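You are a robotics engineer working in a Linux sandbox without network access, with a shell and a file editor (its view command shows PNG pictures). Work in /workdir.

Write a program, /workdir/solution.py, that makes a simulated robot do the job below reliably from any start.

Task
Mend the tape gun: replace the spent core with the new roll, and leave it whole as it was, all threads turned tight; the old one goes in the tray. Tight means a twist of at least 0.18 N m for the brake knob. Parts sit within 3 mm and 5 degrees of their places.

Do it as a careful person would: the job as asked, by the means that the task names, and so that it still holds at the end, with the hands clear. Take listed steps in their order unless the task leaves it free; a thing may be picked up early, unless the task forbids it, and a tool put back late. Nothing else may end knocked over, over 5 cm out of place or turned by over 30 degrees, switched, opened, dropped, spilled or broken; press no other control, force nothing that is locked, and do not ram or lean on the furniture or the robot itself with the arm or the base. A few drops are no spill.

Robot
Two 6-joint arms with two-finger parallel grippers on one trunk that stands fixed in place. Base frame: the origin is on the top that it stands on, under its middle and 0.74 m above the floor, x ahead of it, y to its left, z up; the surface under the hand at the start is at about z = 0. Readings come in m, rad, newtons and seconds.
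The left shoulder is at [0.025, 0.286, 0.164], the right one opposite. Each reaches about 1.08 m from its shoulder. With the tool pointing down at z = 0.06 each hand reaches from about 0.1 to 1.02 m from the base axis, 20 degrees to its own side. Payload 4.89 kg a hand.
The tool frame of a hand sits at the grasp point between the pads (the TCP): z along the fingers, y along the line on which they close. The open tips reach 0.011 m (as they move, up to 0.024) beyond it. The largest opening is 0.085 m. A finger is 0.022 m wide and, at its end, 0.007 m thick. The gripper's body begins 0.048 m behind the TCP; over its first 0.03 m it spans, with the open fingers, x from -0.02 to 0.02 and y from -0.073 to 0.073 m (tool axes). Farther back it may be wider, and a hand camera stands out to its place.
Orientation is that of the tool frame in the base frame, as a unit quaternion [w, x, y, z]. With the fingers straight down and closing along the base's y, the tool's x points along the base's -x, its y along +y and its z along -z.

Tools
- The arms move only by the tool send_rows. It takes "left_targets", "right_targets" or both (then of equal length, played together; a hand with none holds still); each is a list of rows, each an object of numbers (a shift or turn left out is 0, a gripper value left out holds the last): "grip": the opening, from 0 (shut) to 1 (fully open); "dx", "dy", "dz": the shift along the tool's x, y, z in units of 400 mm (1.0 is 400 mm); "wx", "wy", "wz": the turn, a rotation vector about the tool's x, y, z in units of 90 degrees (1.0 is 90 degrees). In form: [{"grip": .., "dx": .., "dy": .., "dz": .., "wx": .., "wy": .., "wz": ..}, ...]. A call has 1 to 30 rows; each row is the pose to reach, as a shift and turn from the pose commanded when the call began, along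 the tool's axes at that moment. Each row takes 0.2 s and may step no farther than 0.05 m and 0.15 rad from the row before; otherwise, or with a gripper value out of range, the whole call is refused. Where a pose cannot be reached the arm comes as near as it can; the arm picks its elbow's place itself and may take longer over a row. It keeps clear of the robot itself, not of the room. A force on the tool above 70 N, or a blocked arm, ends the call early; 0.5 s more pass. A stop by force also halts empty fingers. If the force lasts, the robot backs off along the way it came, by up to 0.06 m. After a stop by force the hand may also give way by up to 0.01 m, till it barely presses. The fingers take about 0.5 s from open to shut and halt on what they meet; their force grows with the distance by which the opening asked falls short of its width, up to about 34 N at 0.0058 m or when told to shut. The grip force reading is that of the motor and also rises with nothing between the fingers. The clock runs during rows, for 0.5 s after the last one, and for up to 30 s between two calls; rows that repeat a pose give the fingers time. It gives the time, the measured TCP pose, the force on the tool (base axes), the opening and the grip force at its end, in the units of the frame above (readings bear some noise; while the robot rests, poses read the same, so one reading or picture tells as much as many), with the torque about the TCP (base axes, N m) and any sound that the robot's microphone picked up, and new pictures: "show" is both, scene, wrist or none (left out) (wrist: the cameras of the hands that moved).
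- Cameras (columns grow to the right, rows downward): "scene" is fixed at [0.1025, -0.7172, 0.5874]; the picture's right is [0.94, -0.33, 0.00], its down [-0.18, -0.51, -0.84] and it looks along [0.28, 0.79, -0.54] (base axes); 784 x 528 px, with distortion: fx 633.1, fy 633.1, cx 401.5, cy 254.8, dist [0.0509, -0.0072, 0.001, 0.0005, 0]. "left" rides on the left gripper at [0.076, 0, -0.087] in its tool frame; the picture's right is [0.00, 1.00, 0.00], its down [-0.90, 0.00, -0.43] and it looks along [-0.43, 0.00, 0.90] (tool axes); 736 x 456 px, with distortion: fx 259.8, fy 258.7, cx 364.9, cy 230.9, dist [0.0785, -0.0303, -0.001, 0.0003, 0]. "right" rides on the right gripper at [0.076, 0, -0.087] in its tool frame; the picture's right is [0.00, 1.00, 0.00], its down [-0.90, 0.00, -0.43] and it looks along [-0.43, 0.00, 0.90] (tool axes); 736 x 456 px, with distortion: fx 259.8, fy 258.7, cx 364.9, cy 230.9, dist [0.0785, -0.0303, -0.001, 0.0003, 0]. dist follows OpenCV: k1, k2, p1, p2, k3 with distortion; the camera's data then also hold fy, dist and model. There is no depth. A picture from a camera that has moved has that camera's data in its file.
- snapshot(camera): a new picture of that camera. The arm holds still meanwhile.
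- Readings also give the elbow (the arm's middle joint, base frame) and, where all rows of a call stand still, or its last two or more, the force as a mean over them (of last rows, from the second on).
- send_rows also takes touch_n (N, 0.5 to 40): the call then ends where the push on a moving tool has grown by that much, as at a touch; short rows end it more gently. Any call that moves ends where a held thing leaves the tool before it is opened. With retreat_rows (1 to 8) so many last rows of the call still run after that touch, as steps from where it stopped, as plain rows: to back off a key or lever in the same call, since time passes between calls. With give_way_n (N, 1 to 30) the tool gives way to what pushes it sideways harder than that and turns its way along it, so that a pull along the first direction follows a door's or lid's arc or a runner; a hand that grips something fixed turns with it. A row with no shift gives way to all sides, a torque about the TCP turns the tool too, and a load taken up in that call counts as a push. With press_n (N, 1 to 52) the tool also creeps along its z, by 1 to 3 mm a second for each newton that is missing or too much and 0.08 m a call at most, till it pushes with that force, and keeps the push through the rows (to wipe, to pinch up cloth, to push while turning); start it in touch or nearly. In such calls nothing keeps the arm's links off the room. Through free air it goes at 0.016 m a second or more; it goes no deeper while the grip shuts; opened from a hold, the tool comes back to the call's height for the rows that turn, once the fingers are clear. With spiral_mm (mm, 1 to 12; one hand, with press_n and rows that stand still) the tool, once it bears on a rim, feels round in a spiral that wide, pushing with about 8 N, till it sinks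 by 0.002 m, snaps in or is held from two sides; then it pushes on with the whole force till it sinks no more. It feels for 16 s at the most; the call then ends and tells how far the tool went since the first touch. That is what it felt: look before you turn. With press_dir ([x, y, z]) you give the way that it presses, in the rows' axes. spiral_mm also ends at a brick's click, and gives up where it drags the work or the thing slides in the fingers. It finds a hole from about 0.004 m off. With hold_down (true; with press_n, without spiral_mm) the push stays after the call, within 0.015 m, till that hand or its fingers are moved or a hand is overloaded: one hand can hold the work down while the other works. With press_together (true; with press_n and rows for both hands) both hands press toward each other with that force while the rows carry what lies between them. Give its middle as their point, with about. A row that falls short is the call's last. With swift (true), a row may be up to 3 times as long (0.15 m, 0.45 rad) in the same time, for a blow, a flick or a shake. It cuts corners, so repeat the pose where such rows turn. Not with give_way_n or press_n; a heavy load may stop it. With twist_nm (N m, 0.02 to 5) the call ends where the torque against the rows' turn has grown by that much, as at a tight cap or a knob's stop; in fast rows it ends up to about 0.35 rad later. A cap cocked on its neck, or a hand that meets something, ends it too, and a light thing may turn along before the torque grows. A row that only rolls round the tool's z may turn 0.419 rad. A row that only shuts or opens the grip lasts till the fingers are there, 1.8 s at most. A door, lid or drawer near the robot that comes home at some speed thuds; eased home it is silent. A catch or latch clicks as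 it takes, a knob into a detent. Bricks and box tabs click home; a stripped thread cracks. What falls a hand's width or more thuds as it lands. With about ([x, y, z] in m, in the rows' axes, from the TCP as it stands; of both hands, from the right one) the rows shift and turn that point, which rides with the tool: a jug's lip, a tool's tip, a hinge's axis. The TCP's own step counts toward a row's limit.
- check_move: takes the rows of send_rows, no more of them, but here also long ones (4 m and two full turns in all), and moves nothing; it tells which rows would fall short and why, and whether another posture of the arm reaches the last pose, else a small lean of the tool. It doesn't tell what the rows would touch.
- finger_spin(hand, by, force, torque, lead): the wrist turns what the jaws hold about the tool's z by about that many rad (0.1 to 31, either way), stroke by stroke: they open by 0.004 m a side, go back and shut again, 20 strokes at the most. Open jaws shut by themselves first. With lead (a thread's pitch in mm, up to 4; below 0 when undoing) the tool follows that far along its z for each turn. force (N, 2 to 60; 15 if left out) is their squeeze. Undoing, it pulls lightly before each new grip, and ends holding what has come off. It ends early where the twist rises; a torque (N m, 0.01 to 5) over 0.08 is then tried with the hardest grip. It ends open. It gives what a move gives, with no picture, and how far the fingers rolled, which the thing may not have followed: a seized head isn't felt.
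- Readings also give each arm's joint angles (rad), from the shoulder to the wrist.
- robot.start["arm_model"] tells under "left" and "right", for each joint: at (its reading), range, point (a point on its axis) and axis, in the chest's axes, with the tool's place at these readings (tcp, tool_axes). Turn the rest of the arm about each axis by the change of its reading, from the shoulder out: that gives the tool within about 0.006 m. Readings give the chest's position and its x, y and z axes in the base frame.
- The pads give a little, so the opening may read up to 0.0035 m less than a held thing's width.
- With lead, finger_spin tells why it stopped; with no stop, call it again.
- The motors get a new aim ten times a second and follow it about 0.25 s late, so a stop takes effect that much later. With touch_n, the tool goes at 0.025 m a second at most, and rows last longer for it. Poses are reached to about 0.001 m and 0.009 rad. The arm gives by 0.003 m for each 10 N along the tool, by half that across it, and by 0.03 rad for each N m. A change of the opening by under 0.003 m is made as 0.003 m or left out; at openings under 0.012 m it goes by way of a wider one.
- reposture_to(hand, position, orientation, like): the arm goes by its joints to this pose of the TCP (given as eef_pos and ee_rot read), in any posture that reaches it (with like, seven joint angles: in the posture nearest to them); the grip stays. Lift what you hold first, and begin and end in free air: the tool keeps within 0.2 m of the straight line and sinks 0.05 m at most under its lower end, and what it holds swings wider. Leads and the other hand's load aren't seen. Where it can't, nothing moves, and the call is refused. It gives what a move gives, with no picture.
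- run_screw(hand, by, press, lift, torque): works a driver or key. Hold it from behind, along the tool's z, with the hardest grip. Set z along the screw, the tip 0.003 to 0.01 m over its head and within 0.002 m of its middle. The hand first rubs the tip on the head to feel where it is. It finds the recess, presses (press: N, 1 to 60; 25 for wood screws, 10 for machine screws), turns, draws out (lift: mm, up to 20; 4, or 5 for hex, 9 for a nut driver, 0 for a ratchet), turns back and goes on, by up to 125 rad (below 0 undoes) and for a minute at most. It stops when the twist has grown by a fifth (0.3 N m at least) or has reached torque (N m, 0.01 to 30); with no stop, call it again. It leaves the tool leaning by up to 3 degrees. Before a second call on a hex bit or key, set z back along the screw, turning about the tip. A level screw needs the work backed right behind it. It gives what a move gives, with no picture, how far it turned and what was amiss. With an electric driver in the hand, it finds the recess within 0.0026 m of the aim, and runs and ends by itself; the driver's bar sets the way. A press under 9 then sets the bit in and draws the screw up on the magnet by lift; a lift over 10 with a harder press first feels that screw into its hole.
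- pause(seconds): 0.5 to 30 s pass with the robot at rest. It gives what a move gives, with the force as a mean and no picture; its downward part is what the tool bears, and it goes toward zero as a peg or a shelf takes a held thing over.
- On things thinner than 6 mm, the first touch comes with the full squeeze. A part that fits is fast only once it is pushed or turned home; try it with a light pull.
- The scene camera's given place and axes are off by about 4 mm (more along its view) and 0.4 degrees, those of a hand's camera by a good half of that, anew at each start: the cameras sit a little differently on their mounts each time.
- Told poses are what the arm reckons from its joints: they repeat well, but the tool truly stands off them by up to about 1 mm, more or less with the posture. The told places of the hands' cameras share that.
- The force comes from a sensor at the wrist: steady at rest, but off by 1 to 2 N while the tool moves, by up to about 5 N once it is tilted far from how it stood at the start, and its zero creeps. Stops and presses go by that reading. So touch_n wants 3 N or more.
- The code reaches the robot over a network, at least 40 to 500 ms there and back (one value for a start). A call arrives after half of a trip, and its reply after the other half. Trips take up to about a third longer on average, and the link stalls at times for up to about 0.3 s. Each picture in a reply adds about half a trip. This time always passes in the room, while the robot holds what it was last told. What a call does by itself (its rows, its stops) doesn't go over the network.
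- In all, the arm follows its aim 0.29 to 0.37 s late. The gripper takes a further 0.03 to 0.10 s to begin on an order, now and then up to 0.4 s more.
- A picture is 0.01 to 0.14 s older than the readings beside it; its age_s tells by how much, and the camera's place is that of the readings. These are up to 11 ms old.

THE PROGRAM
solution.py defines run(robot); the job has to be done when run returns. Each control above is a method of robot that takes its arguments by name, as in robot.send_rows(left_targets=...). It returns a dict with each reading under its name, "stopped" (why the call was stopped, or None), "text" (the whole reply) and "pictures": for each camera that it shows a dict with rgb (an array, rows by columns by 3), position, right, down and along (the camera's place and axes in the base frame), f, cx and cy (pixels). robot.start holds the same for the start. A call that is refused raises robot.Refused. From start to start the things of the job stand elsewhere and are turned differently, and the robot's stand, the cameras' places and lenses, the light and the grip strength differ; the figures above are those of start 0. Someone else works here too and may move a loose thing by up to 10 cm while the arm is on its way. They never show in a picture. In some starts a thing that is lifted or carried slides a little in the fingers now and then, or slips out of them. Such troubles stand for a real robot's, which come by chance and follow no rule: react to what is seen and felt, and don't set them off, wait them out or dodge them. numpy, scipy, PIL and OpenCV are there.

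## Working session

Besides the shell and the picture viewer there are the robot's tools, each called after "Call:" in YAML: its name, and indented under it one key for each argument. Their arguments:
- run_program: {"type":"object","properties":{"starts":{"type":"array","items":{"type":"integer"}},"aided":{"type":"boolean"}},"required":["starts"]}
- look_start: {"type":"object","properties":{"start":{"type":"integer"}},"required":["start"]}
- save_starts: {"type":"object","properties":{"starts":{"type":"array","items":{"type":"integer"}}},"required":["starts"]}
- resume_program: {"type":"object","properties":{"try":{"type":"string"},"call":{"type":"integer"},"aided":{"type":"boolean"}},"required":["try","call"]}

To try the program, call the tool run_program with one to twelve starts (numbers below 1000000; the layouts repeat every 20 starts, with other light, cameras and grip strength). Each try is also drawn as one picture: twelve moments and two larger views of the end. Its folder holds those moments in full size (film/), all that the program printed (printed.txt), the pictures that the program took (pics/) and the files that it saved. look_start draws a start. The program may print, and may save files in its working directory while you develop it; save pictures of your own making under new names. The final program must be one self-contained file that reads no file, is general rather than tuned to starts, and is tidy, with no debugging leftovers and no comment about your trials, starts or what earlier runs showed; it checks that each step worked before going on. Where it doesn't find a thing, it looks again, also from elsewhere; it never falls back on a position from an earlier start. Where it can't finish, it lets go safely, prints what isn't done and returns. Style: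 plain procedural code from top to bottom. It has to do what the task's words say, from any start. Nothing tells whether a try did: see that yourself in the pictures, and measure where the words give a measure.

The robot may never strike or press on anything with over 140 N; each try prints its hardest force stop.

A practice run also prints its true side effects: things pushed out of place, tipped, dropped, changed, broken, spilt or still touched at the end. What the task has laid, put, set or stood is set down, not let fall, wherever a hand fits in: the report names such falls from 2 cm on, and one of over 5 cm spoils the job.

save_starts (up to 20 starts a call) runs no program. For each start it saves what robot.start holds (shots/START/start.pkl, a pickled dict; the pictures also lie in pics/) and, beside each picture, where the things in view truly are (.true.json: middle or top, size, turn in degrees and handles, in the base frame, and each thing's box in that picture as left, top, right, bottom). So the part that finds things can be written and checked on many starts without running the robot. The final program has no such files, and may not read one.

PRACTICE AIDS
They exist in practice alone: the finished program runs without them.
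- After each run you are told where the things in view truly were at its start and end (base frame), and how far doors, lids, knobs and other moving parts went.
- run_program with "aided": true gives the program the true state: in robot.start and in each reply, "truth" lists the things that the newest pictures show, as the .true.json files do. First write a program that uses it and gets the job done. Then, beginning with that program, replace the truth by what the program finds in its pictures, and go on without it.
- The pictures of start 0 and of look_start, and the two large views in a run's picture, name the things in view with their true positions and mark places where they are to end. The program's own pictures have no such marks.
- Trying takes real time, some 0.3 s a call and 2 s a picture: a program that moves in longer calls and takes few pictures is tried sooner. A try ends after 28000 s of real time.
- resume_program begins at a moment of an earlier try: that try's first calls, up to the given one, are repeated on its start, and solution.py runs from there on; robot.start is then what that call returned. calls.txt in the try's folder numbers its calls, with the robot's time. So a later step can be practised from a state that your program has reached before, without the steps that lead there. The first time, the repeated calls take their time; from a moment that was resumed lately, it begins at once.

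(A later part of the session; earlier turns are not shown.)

View /tmp/m.png

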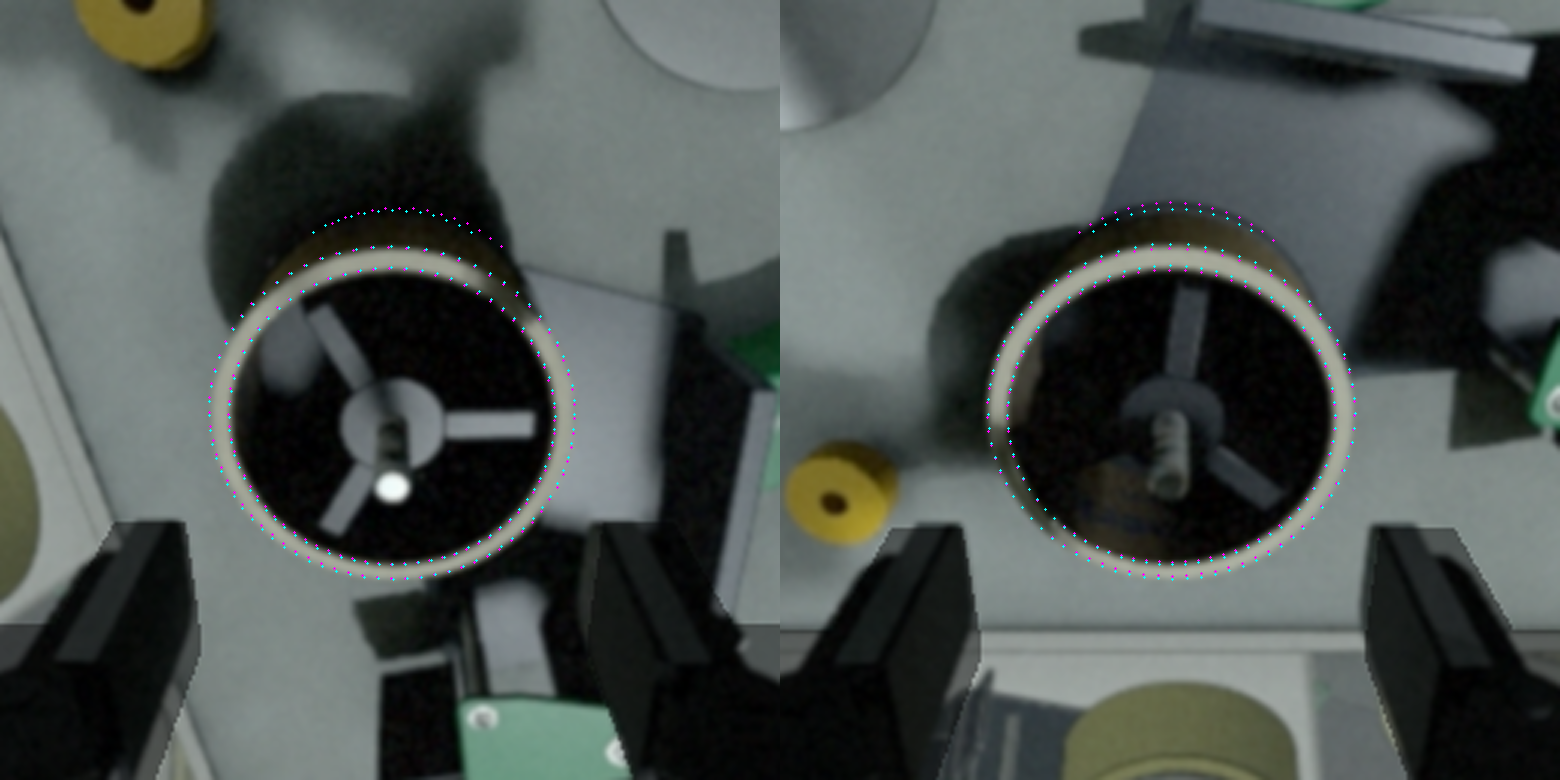

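```bash
cd /workdir; ls; ls dev; wc dev/final.py; cat dev/final.py | sed -n 1,420p
```

```text
dev
pics
runs
shots
solution.py
start0
base.py
build.sh
e1.py
e2.py
e3.py
e4.py
e5.py
e6.py
e7.py
ed.py
f1.py
f2.py
f3.py
final.py
final_v1.py
final_v2.py
final_v3.py
final_v4.py
ft.py
g1.py
g2.py
g3.py
g4.py
g5.py
harness.py
lg.sh
mk.py
mkres.py
mont.py
per.py
sm.sh
t1.py
t2.py
t3.py
tf.py
th.py
tk.py
vis.py
x1.py
x2.py
x3.py
x4.py
x5.py
x6.py
x7.py
x8.py
 1091  6730 52458 dev/final.py
"""Reloads the tape gun: knob and disc off, spent core into the tray, new roll on, disc and knob back.

The right hand does the work and all the looking; the left holds the gun while the knob is turned.
Things are found by matching models of their edges to pictures of the right hand's camera.
Lengths are in metres, angles in degrees. A pose is a pair (middle, rotation matrix).
"""
import cv2
import numpy as np
from scipy.spatial.transform import Rotation as Rot

UP = np.array([0., 0., 1.])
LEVEL = np.eye(3)
DOWN = np.diag([-1., 1., -1.])
SHOULDER = (0.025, -0.286)
BOARD = 0.009
CRUISE = 0.135
PITCH = 0.00125
SLANT = 60
TIGHT = (0.38, 0.28)
TRIES = 7
SEEN = 0.5

# seat: height of the middle when mounted. wall, depth: the grasp point, out from the axis and up from the middle.
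# aslant: the tool's x and z of the middle when the hand takes the part at SLANT to its axis.
# sag: how much lower the part can come to hang in the fingers without leaving them.
PARTS = {
    'knob': dict(radius=0.015, half=0.009, seat=0.087, wall=0., depth=0.019, aslant=(-0.0054, 0.0192),
                 width=0.0293, opening=0.55, sag=0.013),
    'disc': dict(radius=0.047, half=0.0075, seat=0.0708, wall=0., depth=0.0215, aslant=(-0.0089, 0.0212),
                 width=0.0256, opening=0.55, sag=0.012),
    'core': dict(radius=0.0425, half=0.024, seat=0.0395, wall=0.0403, depth=0.034, aslant=(-0.0225, 0.0238),
                 width=0.0054, opening=0.25, sag=0.018),
    'roll': dict(radius=0.058, half=0.024, seat=0.0395, wall=0.048, depth=0.03, aslant=(-0.0205, 0.0226),
                 width=0.0207, opening=0.4, sag=0.045),
}

# Which of the three shifts and three turns of a pose are unknown.
SLIDES = np.array([1, 1, 0, 0, 0, 0])
SLIDES_AND_TURNS = np.array([1, 1, 0, 0, 0, 1])
TUMBLES = np.array([1, 1, 1, 1, 1, 0])

reading, aim, poses, held, home = {}, {}, {}, {}, {}
shunned = []
mount = np.zeros(6)


class Mishap(Exception):
    """A step did not work, but can be tried again."""


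# ---------------------------------------------------------------- edge models

def ring(radius, height, end=1, wall=0, at=(0, 0)):
    """Points of a circular edge: place, direction, and the normals of the two faces that it is seen from."""
    turn = np.linspace(0, 2 * np.pi, int(np.clip(2000 * radius, 12, 72)), endpoint=False)
    out = np.stack([np.cos(turn), np.sin(turn), 0 * turn], 1)
    return np.hstack([out * radius + [*at, height], np.cross(UP, out), 0 * out + end * UP, out * wall])


def line(start, end, gap=0.003):
    """Points of a straight edge that is seen from above."""
    length = np.linalg.norm(np.subtract(end, start))
    points = np.linspace(start, end, int(length / gap) + 3)[1:-1]
    return np.hstack([points, np.tile([*np.subtract(end, start) / length, *UP, 0, 0, 0], (len(points), 1))])


def outline(height, corners, gap=0.003):
    return np.vstack([line((*a, height), (*b, height), gap) for a, b in zip(corners, corners[1:] + corners[:1])])


def box(x0, x1, y0, y1):
    return [(x0, y0), (x1, y0), (x1, y1), (x0, y1)]


def spun(angle):
    return Rot.from_euler('z', angle, degrees=True).as_matrix()


def heading(turn):
    return np.degrees(np.arctan2(turn[1, 0], turn[0, 0]))


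def tilt(turn):
    return np.degrees(np.arccos(np.clip(turn[2, 2], -1, 1)))


# The gun's origin is the foot of its spindle; x points to the roller and y to the handle.
RIBS = [[tuple(spun(angle)[:2, :2] @ corner) for corner in box(0.013, 0.032, -0.003, 0.003)]
        for angle in (90, 210, 330)]
BRACKET = [(0.080, 0.017), (0.080, 0.031), (0.086, 0.068), (0.097, 0.0765), (0.110, 0.067), (0.120, 0.021)]
HANDLE = [(-0.003, 0.085), (0.034, 0.09), (-0.008, 0.205), (-0.044, 0.195)]
HANDLE_GRIP = np.array([-0.0149, 0.165, 0.04])
FRAME = [ring(0.0048, 0.0695, at=(0.0985, 0.0642)), ring(0.0036, 0.0695, at=(0.0853, 0.023)), outline(0.0685, BRACKET),
         outline(0.041, [(-0.0065, 0.126), (0.008, 0.1265), (-0.013, 0.193), (-0.0295, 0.187)])]
COLLAR = ring(0.0085, -0.009, -1)
HUB = [ring(0.013, 0.062), ring(0.003, 0.0915), *[outline(0.059, rib) for rib in RIBS]]
EDGES = {name: np.vstack(edges) for name, edges in {
    'knob': [ring(0.015, 0.009, 1, 1), ring(0.004, 0.009), ring(0.015, -0.004, -1, 1), COLLAR, ring(0.004, -0.009, -1)],
    'disc': [ring(0.047, -0.0045), ring(0.047, -0.0075, -1, 1), ring(0.013, 0.0075, 1, 1), ring(0.0042, 0.0075),
             ring(0.0042, -0.0075, -1)],
    'core': [ring(radius, 0.024 * end, end, wall) for end in (1, -1) for radius, wall in ((0.0425, 1), (0.038, 0))],
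    'roll': [ring(radius, 0.024 * end, end, wall) for end in (1, -1)
             for radius, wall in ((0.058, 1), (0.0425, 0), (0.038, 0))],
    'tray': [outline(0.039, box(-0.075, 0.075, -0.07, 0.07), 0.006)],
    'leaflet': [line((0, -0.21, BOARD), (0, 0.21, BOARD), 0.008),
                *[line((0, y, BOARD), (0.19, y, 0.274), 0.008) for y in (-0.21, 0.21)]],
    'top': [ring(0.015, 0.096), ring(0.004, 0.096), ring(0.047, 0.0663)],
    'gun with knob': [*FRAME, ring(0.015, 0.096), ring(0.004, 0.096), ring(0.047, 0.0663)],
    'gun with disc': [*FRAME, ring(0.013, 0.0783), ring(0.003, 0.0915), ring(0.047, 0.0663)],
    'gun with core': [*FRAME, *HUB, ring(0.038, 0.0635), ring(0.0425, 0.0635)],
    'gun bare': [*FRAME, *HUB, ring(0.045, 0.0155)],
}.items()}
LOOKS = {'gun': ['gun with knob', 'gun with disc', 'gun with core', 'gun bare'], 'tray': ['tray']}


# ---------------------------------------------------------------- pictures

def gripper_boxes(width):
    """The extents, in the tool's axes, of boxes that stand for the fingers, their knuckles and the gripper's body."""
    inner = width / 2
    tip = np.sqrt(0.057 ** 2 - (inner - 0.005) ** 2) - 0.0325
    spans = np.array([[(-0.011, 0.011), (inner, inner + 0.008), (tip - 0.04, tip)],
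                      [(-0.018, 0.018), (inner, inner + 0.016), (-0.07, tip - 0.033)],
                      [(-0.018, 0.018), (inner, inner + 0.03), (-0.07, tip - 0.044)],
                      [(-0.02, 0.02), (0, 0.05), (-0.07, -0.048)]])
    return [*spans, *spans * [[1], [-1], [1]]]


def filled(spans, gap=1.):
    """Points that fill a box; with a wide gap, its corners."""
    ticks = [np.linspace(low, high, int(abs(high - low) / gap) + 2) for low, high in spans]
    return np.stack(np.meshgrid(*ticks), -1).reshape(-1, 3)


def camera(view, error=None):
    """The camera's place and axes, corrected for how it sits on its mount."""
    error = mount if error is None else error
    return view['eye'] + error[:3] @ view['axes'], Rot.from_rotvec(error[3:]).as_matrix() @ view['axes']


def project(view, points, error=None):
    eye, axes = camera(view, error)
    seen = (points - eye) @ axes.T
    return seen[..., :2] / np.maximum(seen[..., 2:], 1e-3) * view['focal'] + view['centre']


def prepare(picture, tcp, tool, width):
    """Straightens a picture and works out where its edges are and which way they run."""
    view = dict(eye=np.array(picture['position']), axes=np.array([picture[k] for k in ('right', 'down', 'along')]),
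                focal=np.array([picture['f'], picture.get('fy', picture['f'])]),
                centre=np.array([picture['cx'], picture['cy']]))
    lens = np.array([[view['focal'][0], 0, picture['cx']], [0, view['focal'][1], picture['cy']], [0, 0, 1]])
    rows, columns = picture['rgb'].shape[:2]
    u, v = cv2.initUndistortRectifyMap(lens, np.array(picture.get('dist', [0.] * 5)), None, lens,
                                       (columns, rows), cv2.CV_32F)
    rgb = cv2.GaussianBlur(picture['rgb'].astype(np.float32), (0, 0), 0.8)
    view['log'] = np.log(cv2.remap(rgb, u, v, cv2.INTER_LINEAR, borderMode=cv2.BORDER_REPLICATE) + 30)
    clear = ((u > 0) & (v > 0) & (u < columns - 1) & (v < rows - 1)).astype(np.uint8)
    for spans in gripper_boxes(width):
        cv2.fillConvexPoly(clear, cv2.convexHull(project(view, tcp + filled(spans) @ tool.T).astype(np.int32)), 0)
    view['clear'] = cv2.erode(clear, np.ones((7, 7)), borderValue=0).astype(np.float32)
    gx, gy = (cv2.Sobel(view['log'], -1, dx, 1 - dx) / 8 * view['clear'][..., None] for dx in (1, 0))
    power = (gx * gx + gy * gy).sum(2)
    view['gx'], view['gy'] = gx, gy
    view['floor'] = 3 * max(np.sqrt(np.median(power[view['clear'] > 0])), 0.003)
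    grain = np.dstack([(gy * gy - gx * gx).sum(2), -2 * (gx * gy).sum(2)]) / (power + view['floor'] ** 2)[..., None]
    ways = np.arange(8) * np.pi / 4
    view['runs'] = (grain @ np.array([np.cos(ways), np.sin(ways)])).astype(np.float32)
    return view


def facing(edges, eyes):
    """Which edge points are turned towards each of the eyes, given in the thing's own axes."""
    least = 0.1 * np.linalg.norm(eyes, axis=1)[:, None]
    end, wall = (eyes @ normal.T - (edges[:, :3] * normal).sum(1) > least for normal in (edges[:, 6:9], edges[:, 9:]))
    return end | wall


def rate(views, edges, middles, turns, slack=0.):
    """For each pose, the share of the edges that the pictures show, give or take the slack."""
    shown, visible, expected = np.zeros((3, len(middles)))
    points, ways = edges[:, :3].T.astype(np.float32), edges[:, 3:6].T.astype(np.float32)
    for view in views:
        eye, axes = camera(view)
        runs, clear = view['runs'], view['clear']
        size = 2 * int(slack * view['focal'][0] / (eye[2] - 0.04)) + 1
        if size > 1:
            runs = cv2.dilate(cv2.blur(runs, (3, 3)), np.ones((size, size))) * clear[..., None]
        for first in range(0, len(middles), 1000):
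            some = slice(first, first + 1000)
            turn = (axes @ turns[some]).astype(np.float32)
            seen = turn @ points + ((middles[some] - eye) @ axes.T).astype(np.float32)[..., None]
            way = turn @ ways
            flat = seen[:, :2] / np.maximum(seen[:, 2:], 1e-3)
            slope = np.arctan2(way[:, 1] - flat[:, 1] * way[:, 2], way[:, 0] - flat[:, 0] * way[:, 2])
            u, v = (np.clip(flat[:, i] * view['focal'][i] + view['centre'][i] + 0.5,
                            0, clear.shape[1 - i] - 1).astype(int) for i in (0, 1))
            faces = facing(edges, np.einsum('ni,nij->nj', eye - middles[some], turns[some]))
            shown[some] += (runs[v, u, np.rint(slope * 8 / np.pi).astype(int) % 8] * faces).sum(1)
            visible[some] += (clear[v, u] * faces).sum(1)
            expected[some] += faces.sum(1)
    return shown / np.maximum(visible, 0.6 * expected + 1)


def match(view, edges, middle, turn, reach):
    """Pairs each edge point with the likeliest edge within so many pixels across it."""
    edges = edges[facing(edges, ((camera(view)[0] - middle) @ turn)[None])[0]]
    places = middle + edges[:, :3] @ turn.T
    pixels = project(view, places)
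    along = project(view, places + 1e-3 * edges[:, 3:6] @ turn.T) - pixels
    across = along[:, ::-1] * [-1, 1] / (np.linalg.norm(along, axis=1)[:, None] + 1e-9)
    offsets = np.arange(-reach - 0.5, reach + 0.51, 0.25)
    tried = (pixels[:, None] + offsets[:, None] * across[:, None]).astype(np.float32)
    if not len(edges):
        return edges[:, :3], pixels, across, np.zeros(0)
    gx, gy = (cv2.remap(view[name], tried, None, cv2.INTER_LINEAR) for name in ('gx', 'gy'))
    nx, ny = across.T[..., None, None]
    strength = cv2.GaussianBlur(np.linalg.norm(gx * nx + gy * ny, axis=2), (5, 1), 1.)
    good = np.linalg.norm(gy * nx - gx * ny, axis=2) < 0.6 * strength
    good[:, 1:-1] &= (strength[:, 1:-1] >= strength[:, :-2]) & (strength[:, 1:-1] > strength[:, 2:])
    good[:, [0, -1]] = False
    strength *= good
    best = (np.arange(len(edges)),
            (strength / (strength + view['floor']) * np.exp(-0.5 * (offsets / reach) ** 2)).argmax(1))
    return edges[:, :3], tried[best], across, strength[best] ** 2 / (strength[best] ** 2 + view['floor'] ** 2)


def changed(middle, turn, change):
    """A pose shifted and turned along its own axes."""
    return middle + turn @ change[:3], turn @ Rot.from_rotvec(change[3:6]).as_matrix()


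def solve(views, matches, middle, turn, change, spread, pixels):
    """The change of pose, and with twelve numbers of the camera's mount too, that fits the matches best."""
    def misfit(trial):
        place, axes = changed(middle, turn, trial)
        error = trial[6:] if len(trial) > 6 else None
        return np.concatenate([((project(view, place + points @ axes.T, error) - found) * across).sum(1)
                               for view, (points, found, across, _) in zip(views, matches)])

    trust = np.concatenate([pairs[3] for pairs in matches])
    stiffness = (spread + 1e-6) ** -2
    for scale in np.array([3, 1.5, 1, 1]) * pixels:
        miss = misfit(change)
        slopes = np.stack([(misfit(change + 1e-5 * unit) - miss) / 1e-5 for unit in np.eye(len(change))])
        weighted = slopes * trust / (1 + (miss / scale) ** 2) ** 2
        change = change - np.linalg.solve(weighted @ slopes.T + np.diag(stiffness),
                                          weighted @ miss + stiffness * change)
    return change


def fit(views, edges, middle, turn, unknown):
    """Refines a pose that is right to a few pixels. Returns it with the share of edges shown."""
    change = np.zeros(6)
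    for reach in (3, 2, 1.5):
        matches = [match(view, edges, *changed(middle, turn, change), reach) for view in views]
        change = solve(views, matches, middle, turn, change, unknown * np.repeat([0.005, 0.1], 3), reach / 2)
    middle, turn = changed(middle, turn, change)
    return middle, turn, rate(views, edges, middle[None], turn[None])[0]


def amber(views, middles):
    """For each place, how well the pictures show the knob's colour there."""
    total, count = np.zeros((2, len(middles)))
    for view in views:
        red, green, blue = np.moveaxis(view['log'] - np.median(view['log'][view['clear'] > 0], 0), 2, 0)
        shade = cv2.GaussianBlur(np.clip(np.minimum(12 * (red - green), 5 * (green - blue)) - 0.5, 0, 1), (0, 0), 4)
        u, v = np.clip(project(view, middles) + 0.5, 0, np.subtract(shade.shape[::-1], 1)).astype(int).T
        total += (shade * view['clear'])[v, u]
        count += view['clear'][v, u]
    return total / np.maximum(count, 0.6 * len(views))


def best_apart(middles, scores, cell, each, count):
    """The best poses, but only so many from each cell of space."""
    order = np.argsort(-scores)[:100 * count]
    cells = np.floor(middles[order] / cell) @ [1, 1e3, 1e6]
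    grouped = np.argsort(cells, kind='stable')
    rank = np.arange(len(order)) - np.searchsorted(cells[grouped], cells[grouped])
    return order[np.sort(grouped[rank < each])][:count]


def lattice(middle, reach, step, turns, axes=LEVEL):
    """All poses with one of the turns and a middle within reach along the axes."""
    ticks = [np.arange(-int(extent / step), int(extent / step) + 1) * step for extent in reach]
    grid = np.stack(np.meshgrid(*ticks), -1).reshape(-1, 3) @ axes.T
    return np.repeat(middle + grid, len(turns), 0), np.tile(turns, (len(grid), 1, 1))


def search(views, edges, middles, turns, unknown, step):
    """Closes in on the best of many poses that lie a step apart. Returns the best few, fitted."""
    random = np.random.default_rng(0)
    size = np.linalg.norm(edges[:, :2], axis=1).mean()
    while step > 0.0016:
        scores = rate(views, edges[::int(1 + 250 * step * min(1, len(edges) / 200))], middles, turns, 0.6 * step)
        keep = np.repeat(best_apart(middles, scores, 0.02, 40, max(40, len(middles) // 100)),
                         5 * np.count_nonzero(unknown))
        change = random.uniform(-0.7, 0.7, (len(keep), 6)) * unknown * np.repeat([step, step / size], 3)
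        middles = middles[keep] + np.einsum('nij,nj->ni', turns[keep], change[:, :3])
        turns = turns[keep] @ Rot.from_rotvec(change[:, 3:]).as_matrix()
        step *= 0.6
    best = best_apart(middles, rate(views, edges, middles, turns), 0.01, 2, 8)
    return sorted((fit(views, edges, middles[i], turns[i], unknown) for i in best), key=lambda found: -found[2])


def near(views, edges, middle, turn, unknown=SLIDES, reach=0.01):
    """Finds a thing that is within reach, sideways, of where it is thought to be."""
    middles, turns = lattice(middle, (reach, reach, 0), 0.001, [turn], turn)
    return fit(views, edges, middles[rate(views, edges, middles, turns).argmax()], turn, unknown)


def calibrate(views, middle):
    """Works out how the camera sits on its mount, from pictures of the knob and disc from all sides."""
    mount[:] = 0
    single = [near([view], EDGES['top'], middle, LEVEL, np.array([1, 1, 0.6, 0.1, 0.1, 0]), 0.014) for view in views]
    matches = [match(view, EDGES['top'], *found[:2], 1.5) for view, found in zip(views, single)]
    middle = np.mean([found[0] for found in single], 0) * [1, 1, 0]
    change, spread = np.zeros(12), np.r_[0.01 * SLIDES, np.repeat([0.002, 0.0015], 3)]
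    for pixels in (6, 1.5, 0.75, 0.75):
        if pixels < 1:
            matches = [match(view, EDGES['top'], middle + change[:3], LEVEL, 1.5) for view in views]
        change = solve(views, matches, middle, LEVEL, change, spread, pixels)
        mount[:] = change[6:]
    return fit(views, EDGES['top'], middle + change[:3], LEVEL, SLIDES)


# ---------------------------------------------------------------- the hands

def orientation(angles):
    """The tool's axes for a yaw and a lean (about x and y) away from straight down."""
    return Rot.from_rotvec(np.radians([*angles[1:], 0])).as_matrix() @ spun(angles[0]) @ DOWN


def lean_to(axis):
    """The lean that tips the vertical over into an axis."""
    side = np.arctan2(axis[0], -axis[1])
    return np.degrees(np.arctan2(np.hypot(*axis[:2]), axis[2])) * np.array([np.cos(side), np.sin(side)])


def pitched(yaw, pitch):
    return np.array([yaw, *spun(yaw)[:2, 1] * pitch])


def tool_pose(hand='right'):
    w, x, y, z = reading[hand + '_ee_rot']
    return np.array(reading[hand + '_eef_pos'], float), Rot.from_quat([x, y, z, w]).as_matrix()


def angles_of(tool, middle=35):
    """The yaw, within half a turn of a middle value, and the lean that give the tool's axes."""
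    lean = lean_to(-tool[:, 2])
    yaw = heading(DOWN @ orientation([0, *lean]).T @ tool @ DOWN)
    return np.array([yaw + 360 * round((middle - yaw) / 360), *lean])


def measured(hand='right'):
    """The hand's place and angles. The joints tell which way round the wrist is wound."""
    place, tool = tool_pose(hand)
    joints = reading[hand + '_joint angles']
    return np.r_[place, angles_of(tool, np.degrees(joints[0] - joints[6]) * (1 if hand == 'right' else -1))]


def rows_between(start, goal, shares):
    """The rows for so many shares of the way from one pose of a hand to another."""
    axes, way, rows = orientation(start[3:]), goal - start, []
    for share in shares:
        turn = Rot.from_matrix(axes.T @ orientation(start[3:] + share * way[3:])).as_rotvec()
        shift_and_turn = np.r_[share * way[:3] @ axes / 0.4, turn / (np.pi / 2)]
        rows.append(dict(zip(('dx', 'dy', 'dz', 'wx', 'wy', 'wz'), shift_and_turn.tolist())))
    return rows


def move(robot, place=None, angles=None, hand='right', grip=None, hold=0, step=0.035, **options):
    """Moves a hand in a straight line. Returns whether a touch or twist that was asked for stopped it."""
    start, goal = aim[hand], aim[hand].copy()
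    goal[:3] = start[:3] if place is None else place
    goal[3:] = start[3:] if angles is None else angles
    way = goal - start
    only_rolls = np.linalg.norm(way[:3]) < 0.0015 and not way[4:].any()
    count = int(max(np.linalg.norm(way[:3]) / step, np.linalg.norm(way[3:]) / (20 if only_rolls else 7.5))) + 1
    if count + hold > 30:
        return (move(robot, *np.split(start + way / 2, 2), hand, grip, 0, step, **options)
                or move(robot, *np.split(goal, 2), hand, grip, hold, step, **options))
    rows = rows_between(start, goal, np.minimum(np.arange(1, count + hold + 1) / count, 1))
    rows = rows if grip is None else [dict(row, grip=grip) for row in rows]
    reading.update(robot.send_rows(**{hand + '_targets': rows}, **options))
    miss = measured(hand) - goal
    off = np.linalg.norm(miss[:3]) > 0.008 or np.linalg.norm(miss[3:]) > 5
    short = off and way.any() and 'press_n' not in options
    aim[hand] = measured(hand) if reading['stopped'] or off or 'press_n' in options else goal
    if held:
        part, (tcp, tool) = held['part'], tool_pose()
        poses[part] = tcp + tool @ held['middle'], tool @ held['turn']
        if 'left the tool' in str(reading['stopped']) or reading['right_grip_width'] < 0.002:
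            held.clear()
            raise Mishap(f'the {part} slipped out of the fingers')
    if (reading['stopped'] and not options) or (short and not reading['stopped']):
        raise Mishap(f'the {hand} hand did not get through')
    return bool(reading['stopped'])


def rise(robot, by, **options):
    return move(robot, aim['right'][:3] + by * UP, **options)


def align(robot, place, angles):
    """Moves through free air and takes out what error is left."""
    move(robot, place, angles, hold=1)
    miss = measured() - aim['right']
    if np.linalg.norm(miss[:3]) > 0.0006 or np.linalg.norm(miss[3:]) > 0.5:
        aim['right'] = measured()
        move(robot, place, angles, hold=1)


def look(robot):
    reading.update(robot.snapshot(camera='right'))
    return prepare(reading['pictures']['right'], *tool_pose(), reading['right_grip_width'])


# ---------------------------------------------------------------- room to move
```

```bash
cd /workdir; sed -n 420,760p dev/final.py
```

```text
# ---------------------------------------------------------------- room to move

def cells(points):
    """Columns and rows of the height map, which has 2 mm cells."""
    return np.clip((points[..., :2] + [0, 0.7]) / 0.002, 0, [449, 699]).astype(np.int32)


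def relief(without=None):
    """A height map of all that has been found, save for one part."""
    blocks = {
        'gun': [(0.016, box(-0.025, 0.11, 0, 0.09)), (0.016, ring(0.045, 0)[:, :2]), (0.062, ring(0.013, 0)[:, :2]),
                (0.0915, ring(0.004, 0)[:, :2]), (0.067, box(-0.01, 0.1, 0.076, 0.092)),
                (0.071, box(0.078, 0.121, -0.01, 0.08)), (0.042, HANDLE),
                *[(0.059, np.multiply(rib, 1.1)) for rib in RIBS]],
        'tray': [(0.039, box(*sorted((x, 0.96 * x)), -0.07, 0.07)) for x in (-0.075, 0.075)]
                + [(0.039, box(-0.075, 0.075, *sorted((y, 0.96 * y)))) for y in (-0.07, 0.07)],
        'leaflet': [(BOARD + 1.4 * (x + 0.005), box(x, 0.195, -0.21, 0.21)) for x in np.arange(0, 0.19, 0.005)],
    }
    ground = np.full((700, 450), BOARD, np.float32)
    for name, (middle, turn) in poses.items():
        if name in blocks:
            shapes = [(height, middle[:2] + corners @ turn[:2, :2].T) for height, corners in blocks[name]]
        else:
            points = middle + EDGES[name][:, :3] @ turn.T
            shapes = [] if name == without else [(points[:, 2].max(), points)]
        for height, points in shapes:
            ground = np.maximum(ground, cv2.fillConvexPoly(0 * ground, cv2.convexHull(cells(points)), float(height)))
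    return cv2.dilate(ground, np.ones((3, 3)))


def hand_points(width):
    """Points, in the tool's axes, that fill the gripper, its camera and the wrist."""
    behind = [((-0.04, 0.04), (-0.04, 0.04), (-0.16, -0.075)), ((0.04, 0.1), (-0.03, 0.03), (-0.12, -0.072)),
              ((-0.05, 0.05), (-0.05, 0.05), (-0.2, -0.17))]
    return np.vstack([filled(spans, 0.006) for spans in gripper_boxes(width)]
                     + [filled(spans, 0.012) for spans in behind])


def sunk(ground, points, place, angles):
    """How deep points that ride with the tool would be in the height map."""
    points = place + points @ orientation(angles).T
    column, row = cells(points).T
    return ground[row, column] - points[:, 2]


def roomiest(robot, part, choices, wanted):
    """Of choices that begin with the tool's place and angles and a cost, the best that the arm reaches.

    Best is what leaves the open hand room, leans least and is nearest to the wanted yaw."""
    ground, hand = relief(part), hand_points(0.085 * PARTS[part]['opening'])

    def cost(choice):
        place, angles, own = choice[:3]
        return (own + np.maximum(sunk(ground, hand, place, angles) + 0.002, 0).sum()
                + 1e-3 * np.hypot(*angles[1:]) + 1e-4 * abs(angles[0] - wanted))

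    for choice in sorted((c for c in choices if -95 < c[1][0] < 165 and np.hypot(*c[1][1:]) < SLANT + 5), key=cost):
        rows = rows_between(aim['right'], np.r_[choice[0], choice[1]], np.arange(1, 9) / 8)
        if 'right hand would fall short' not in robot.check_move(right_targets=rows):
            return choice
    raise Mishap(f'the hand finds no way to hold the {part}')


def nearest_x(y):
    """How near the raised right hand can come to the robot without meeting one of its shoulders."""
    return np.interp(y, [-0.35, -0.2, 0.1, 0.27], [0.275, 0.18, 0.18, 0.355])


def cramped(part, middles):
    """By how much a part on the board is too near the robot to be taken from straight above."""
    return np.maximum(nearest_x(middles[..., 1]) + 0.045 - PARTS[part]['wall'] - middles[..., 0], 0)


def viewpoint(x, y, z):
    """The nearest place where the right arm is neither against a shoulder nor at full stretch."""
    x = max(x, nearest_x(y))
    return np.array([x, min(y, SHOULDER[1] + np.sqrt(max((0.85 - 0.6 * z) ** 2 - (x - SHOULDER[0]) ** 2, 0))), z])


def travel(robot, place, angles, grip=None):
    """Goes up, across and down to a place, just clear of what lies between and round the robot's shoulders."""
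    stops = [aim['right'], np.r_[place, angles]]
    path = np.linspace(*stops, 60)
    inside = nearest_x(path[:, 1]) - path[:, 0]
    if inside.max() > max(inside[0], inside[-1], 0) + 0.002:
        stops.insert(1, path[inside.argmax()] + inside.max() * np.eye(6)[0])
    points = hand_points(reading['right_grip_width'] if grip is None else 0.085 * grip)
    if held:
        spec = PARTS[held['part']]
        body = filled([(-spec['radius'], spec['radius'])] * 2 + [(-spec['half'], spec['half'])], 0.005)
        points = np.vstack([points, held['middle'] + body[np.hypot(*body.T[:2]) <= spec['radius']] @ held['turn'].T])
    ground = relief(held.get('part'))
    height = max(sunk(ground, points, between[:3] * [1, 1, 0], between[3:]).max()
                 for leg in zip(stops, stops[1:]) for between in np.linspace(*leg, 40))
    height = height + PARTS[held['part']]['sag'] if held else max(height + 0.012, CRUISE)
    if stops[0][2] < height - 0.002:
        move(robot, [*stops[0][:2], height], step=0.015 if held else 0.035)
    for stop in stops[1:]:
        move(robot, [*stop[:2], max(height, stop[2])], stop[3:], grip=grip, hold=1)
    if place[2] < height:
        move(robot, place, hold=1)


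def held_aslant():
    return tilt(DOWN @ held['turn']) > SLANT / 2


def free_spot():
    """A clear place for the held part: near the spindle, out of the left hand's way and off the other parts' paths."""
    part, (hub, turn) = held['part'], poses['gun']
    radius, margin = PARTS[part]['radius'], 0.11 if held_aslant() else 0.045
    spots = lattice([*hub[:2], BOARD], (0.171, 0.3, 0), 0.005, [LEVEL])[0]
    room = cv2.distanceTransform((relief(part) < BOARD + 0.002).astype(np.uint8), cv2.DIST_L2, 5) * 0.002
    column, row = cells(spots).T
    ways = (spots - hub)[:, :2]
    cost = np.linalg.norm(ways, axis=1) + 400 * np.maximum(margin + radius - room[row, column], 0) ** 2
    cost += 3 * np.maximum(ways @ turn[:2, 0], 0) + 30 * cramped(part, spots - [0.01, 0, 0])
    for place, gap in [(handle(), 0.19 if part == 'knob' else 0), *[(spot, 0.09) for spot in shunned]]:
        cost += 3 * np.maximum(gap - np.linalg.norm((spots - place)[:, :2], axis=1), 0)
    for other in set(PARTS) & set(poses) - {part}:
        there = np.broadcast_to((poses[other][0] - hub)[:2], ways.shape)
        if np.linalg.norm(there[0]) > 0.02:
            for point, path in ((there, ways), (ways, there)):
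                share = np.clip((point * path).sum(1) / ((path * path).sum(1) + 1e-9), 0, 1)[:, None]
                cost += np.maximum(radius + PARTS[other]['radius'] - np.linalg.norm(point - share * path, axis=1), 0)
    return spots[cost.argmin()]


# ---------------------------------------------------------------- finding things

def overview(robot, places, height):
    """Pictures from high up, with the camera looking nearly straight down."""
    views = []
    for place in places:
        travel(robot, viewpoint(*place, height), pitched(0, 20), grip=1)
        views.append(look(robot))
    return views


def look_round(robot, middle, yaws):
    """Close pictures of a place, with the camera on different sides of it."""
    views = []
    for yaw in sorted(yaws, key=lambda yaw: yaw * (1 if aim['right'][3] < np.mean(yaws) else -1)):
        travel(robot, viewpoint(*middle[:2], max(CRUISE, middle[2] + 0.04)), [yaw, 0, 0], grip=None if views else 0.8)
        views.append(look(robot))
    return views


def spot_on_board(views, name, edges, height, headings):
    """Searches pictures from high up for a thing that stands on the board. Returns whether it is there."""
    turns = [spun(angle) for angle in headings]
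    unknown, step = (SLIDES_AND_TURNS, 0.012) if len(turns) > 1 else (SLIDES, 0.006)
    *pose, shown = search(views, edges, *lattice([0.42, 0, height], (0.28, 0.56, 0), step, turns), unknown, step)[0]
    if shown > SEEN:
        poses[name] = tuple(pose)
    return shown > SEEN


def survey(robot):
    """Finds the gun, the new roll, the tray and the leaflet, and calibrates the camera on the gun."""
    wanted = [('gun', EDGES['gun with knob'], 0, range(0, 360, 8)), ('tray', EDGES['tray'], 0, range(0, 180, 10)),
              ('roll', EDGES['roll'], BOARD + PARTS['roll']['half'], [0])]
    for places in ([(0.43, -0.18), (0.43, 0.12)], [(0.46, 0.25), (0.36, 0), (0.46, -0.3)],
                   [(0.5, -0.1), (0.36, -0.25), (0.36, 0.15)]):
        views = overview(robot, places, 0.35)
        wanted = [thing for thing in wanted if not spot_on_board(views, *thing)]
        if not wanted:
            break
    else:
        raise Mishap(f'the {wanted[0][0]} was not found')
    hub, turn = poses['gun']
    close = look_round(robot, hub, (-90, 0, 90, 170))
    hub, _, shown = calibrate(close, hub)
    if shown < SEEN:
        mount[:] = 0
        raise Mishap('the knob and disc were not made out from close by')
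    poses['gun'] = home['gun'] = near(close, EDGES['gun with knob'], hub, turn, SLIDES_AND_TURNS, 0.002)[:2]
    for part in ('knob', 'disc', 'core'):
        poses[part] = seat(part), LEVEL
    beyond = lattice(hub + [0.18, 0, 0], (0.12, 0.25, 0), 0.012, [spun(angle) for angle in range(-30, 31, 4)])
    *pose, shown = search(views + close, EDGES['leaflet'], *beyond, SLIDES_AND_TURNS, 0.012)[0]
    if shown > SEEN / 2:
        poses['leaflet'] = tuple(pose)


def note_stand(name, middle, turn):
    """Records a new pose of the gun or the tray. The parts on the gun's spindle go along with it."""
    for part in [part for part in PARTS if name == 'gun' and on_spindle(part)]:
        poses[part] = poses[part][0] + middle - poses[name][0], poses[part][1]
    poses[name] = middle, turn


def stands_at(views, name, place, swing):
    """Measures the gun or the tray in close pictures. Returns whether it stands about at a place."""
    turns = [poses[name][1] @ spun(angle) for angle in range(-swing, swing + 1, 2)]
    tried = lattice([*place[:2], 0], (0.02, 0.02, 0), 0.004, turns)
    *pose, shown = max((search(views, EDGES[model], *tried, SLIDES_AND_TURNS, 0.004)[0] for model in LOOKS[name]),
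                       key=lambda found: found[2])
    if shown > 0.9 * SEEN:
        note_stand(name, *pose)
    return shown > 0.9 * SEEN


def find_stand(robot, name):
    """Measures where the gun or the tray stands now. Returns the close pictures."""
    for places in ([(0.43, -0.15), (0.43, 0.15)], [(0.46, 0.25), (0.36, 0), (0.46, -0.3)], None):
        views = look_round(robot, poses[name][0], (0, 80))
        if stands_at(views, name, poses[name][0], 12):
            return views
        if places:
            views = overview(robot, places, 0.35)
            any(spot_on_board(views, name, EDGES[model], 0, range(0, 360, 8)) for model in LOOKS[name])
    raise Mishap(f'the {name} was not found')


def seat(part):
    return poses['gun'][0] + PARTS[part]['seat'] * UP


def handle():
    return poses['gun'][0] + poses['gun'][1] @ HANDLE_GRIP


def measure(views, part, middle, turn):
    """Fits the pose of a part that is about where it is thought to be. The knob's collar tells which way up it is."""
    tried = [(middle + shift * turn[:, 2], turn @ flip) for shift in (0, 0.005, -0.005)
             for flip in ((LEVEL, DOWN) if part == 'knob' else (LEVEL,))]
    fits = [fit(views, EDGES[part], *near(views, EDGES[part], *pose, reach=0.012)[:2], TUMBLES) for pose in tried]
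    middle, turn, shown = max(fits, key=lambda found:
                              found[2] + 0.6 * rate(views, COLLAR, found[0][None], found[1][None])[0])
    return middle, turn @ DOWN if PARTS[part]['wall'] and turn[2, 2] < 0 else turn, shown


def confirm(robot, part, middle, turn, views=None):
    """Looks closely at a part, and at the gun if that may carry it. Returns whether the part is there."""
    views = views or look_round(robot, middle, (0, 80))
    middle, turn, shown = measure(views, part, middle, turn)
    if shown < SEEN or (part == 'knob' and amber(views, middle[None])[0] < 0.25):
        return False
    if -0.0015 < middle[2] - seat(part)[2] < 0.012 and tilt(turn) < 12:
        stands_at(views, 'gun', middle, 12 if np.linalg.norm((middle - seat(part))[:2]) < 0.004 else 40)
    height = seat(part)[2] if np.linalg.norm((middle - seat(part))[:2]) < 0.004 else BOARD + PARTS[part]['half']
    if abs(middle[2] - height) < 0.0025 and tilt(turn) < (8 if part == 'knob' else 2.5):
        middle, turn, _ = fit(views, EDGES[part], np.array([*middle[:2], height]), LEVEL, SLIDES)
    poses[part] = middle, turn
    return True


def candidates(views, part, centre):
    """The likeliest poses, any way up, of a part that rests on something within reach of a centre."""
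    spec = PARTS[part]
    step = 0.004 if part == 'knob' else 0.01
    middles = lattice([*centre[:2], 0.06], (0.14, 0.14, 0.053), step, [LEVEL])[0]
    if 'leaflet' in poses:
        x, y, z = ((middles - poses['leaflet'][0]) @ poses['leaflet'][1]).T
        middles = middles[(np.abs(y) > 0.21) | (z > BOARD + 1.4 * x + 0.018)]
    ground = relief(part)
    if part == 'knob':
        column, row = cells(middles).T
        colour = amber(views, middles) * (middles[:, 2] > ground[row, column] - 0.008)
        middles = middles[best_apart(middles, colour, 0.02, 20, np.clip((colour > 0.7 * colour.max()).sum(), 20, 200))]
    heights = np.linspace(1, 0 if spec['wall'] else -1, 150 if spec['wall'] else 300)
    leans = np.degrees(np.arccos(heights)
                       * [np.cos(2.4 * np.arange(len(heights))), np.sin(2.4 * np.arange(len(heights)))])
    turns = np.tile([orientation([0, *lean]) @ DOWN for lean in leans.T], (len(middles), 1, 1))
    middles = np.repeat(middles, len(heights), 0)
    column, row = cells(middles).T
    lowest = middles[:, 2] - np.abs(turns[:, 2, 2]) * spec['half'] - np.hypot(*turns[:, 2, :2].T) * spec['radius']
    support = cv2.dilate(ground, np.ones((int(1000 * spec['radius']) + 11,) * 2))[row, column]
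    rests = (lowest > -step) & (lowest < support + step)
    likeliest = []
    fits = search(views, EDGES[part], middles[rests], turns[rests], TUMBLES, step) if rests.any() else []
    for middle, turn, shown in fits:
        if shown > 0.7 * SEEN and all(np.linalg.norm(middle - other) > 0.01 for other, _ in likeliest):
            likeliest.append((middle, turn))
    return likeliest[:3]


def hunt(robot, part, centre):
    """Searches a piece of the board for a part. Returns whether it is there."""
    places = [centre[:2] + shift for shift in ((-0.1, 0), (-0.02, -0.09), (0.03, 0), (-0.02, 0.09))]
    views = overview(robot, np.clip(places, (0.25, -0.5), 0.5), 0.22)
    return any(confirm(robot, part, *pose) for pose in candidates(views, part, centre))


def find(robot, part, views=None):
    """Measures where a part is now: first where it should be, then round about, then all over the board."""
    centres = [poses[part][0], *[poses['gun'][0] + [x, y, 0] for y in (0, -0.22, 0.22, -0.4) for x in (-0.14, 0.02)]]
    if not (confirm(robot, part, *poses[part], views) or any(hunt(robot, part, centre) for centre in centres)):
        raise Mishap(f'the {part} was not found')


def on_spindle(part):
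    middle, turn = poses[part]
    return np.linalg.norm((middle - seat(part))[:2]) < 0.004 and tilt(turn) < 12


def seated(part):
    middle, turn = poses[part]
    return on_spindle(part) and abs(middle[2] - seat(part)[2]) < 0.0025 and tilt(turn) < 4


def laid_out(part):
    """Whether a part stands upright on the board, clear of the gun's hub and handy to take.

    The knob is taken while the left hand holds the gun, so it has to be well away from the handle too."""
    middle, turn = poses[part]
    return (tilt(turn) < 4 and middle[2] < BOARD + PARTS[part]['half'] + 0.003 and not cramped(part, middle)
            and np.linalg.norm((middle - seat(part))[:2]) > PARTS[part]['radius'] + 0.065
            and (part != 'knob' or np.linalg.norm((middle - handle())[:2]) > 0.165))


# ---------------------------------------------------------------- picking and placing

def wanted_yaw():
    """The yaw at which one finger goes between two ribs of the hub, on the side away from the handle."""
    return (heading(poses['gun'][1]) + 95) % 360 - 95


def shut(robot, part):
    move(robot, grip=0)
    if abs(reading['right_grip_width'] - PARTS[part]['width']) > 0.0035:
        raise Mishap(f'the fingers did not get hold of the {part}')


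def let_go(robot):
    held.clear()
    move(robot, grip=float(np.clip((reading['right_grip_width'] + 0.012) / 0.085, 0, 1)))
    aim['right'] = measured()


def grasps(part):
    """The ways to hold a part: the tool's place and angles, a cost, and the part's pose in the tool's axes.

    The knob and the disc are taken by the middle, the core and the roll by the wall. The hand comes along
    the axis, or aslant where the part has fallen over, so that the wrist can give it a quarter turn.
    Near the robot it may lean a little."""
    spec = PARTS[part]
    middle, turn = poses[part]
    ways = [(0, 1, 0.)] + [(SLANT / 3, 1, 0.02)] * bool(cramped(part, middle))
    if tilt(turn) > 30:
```

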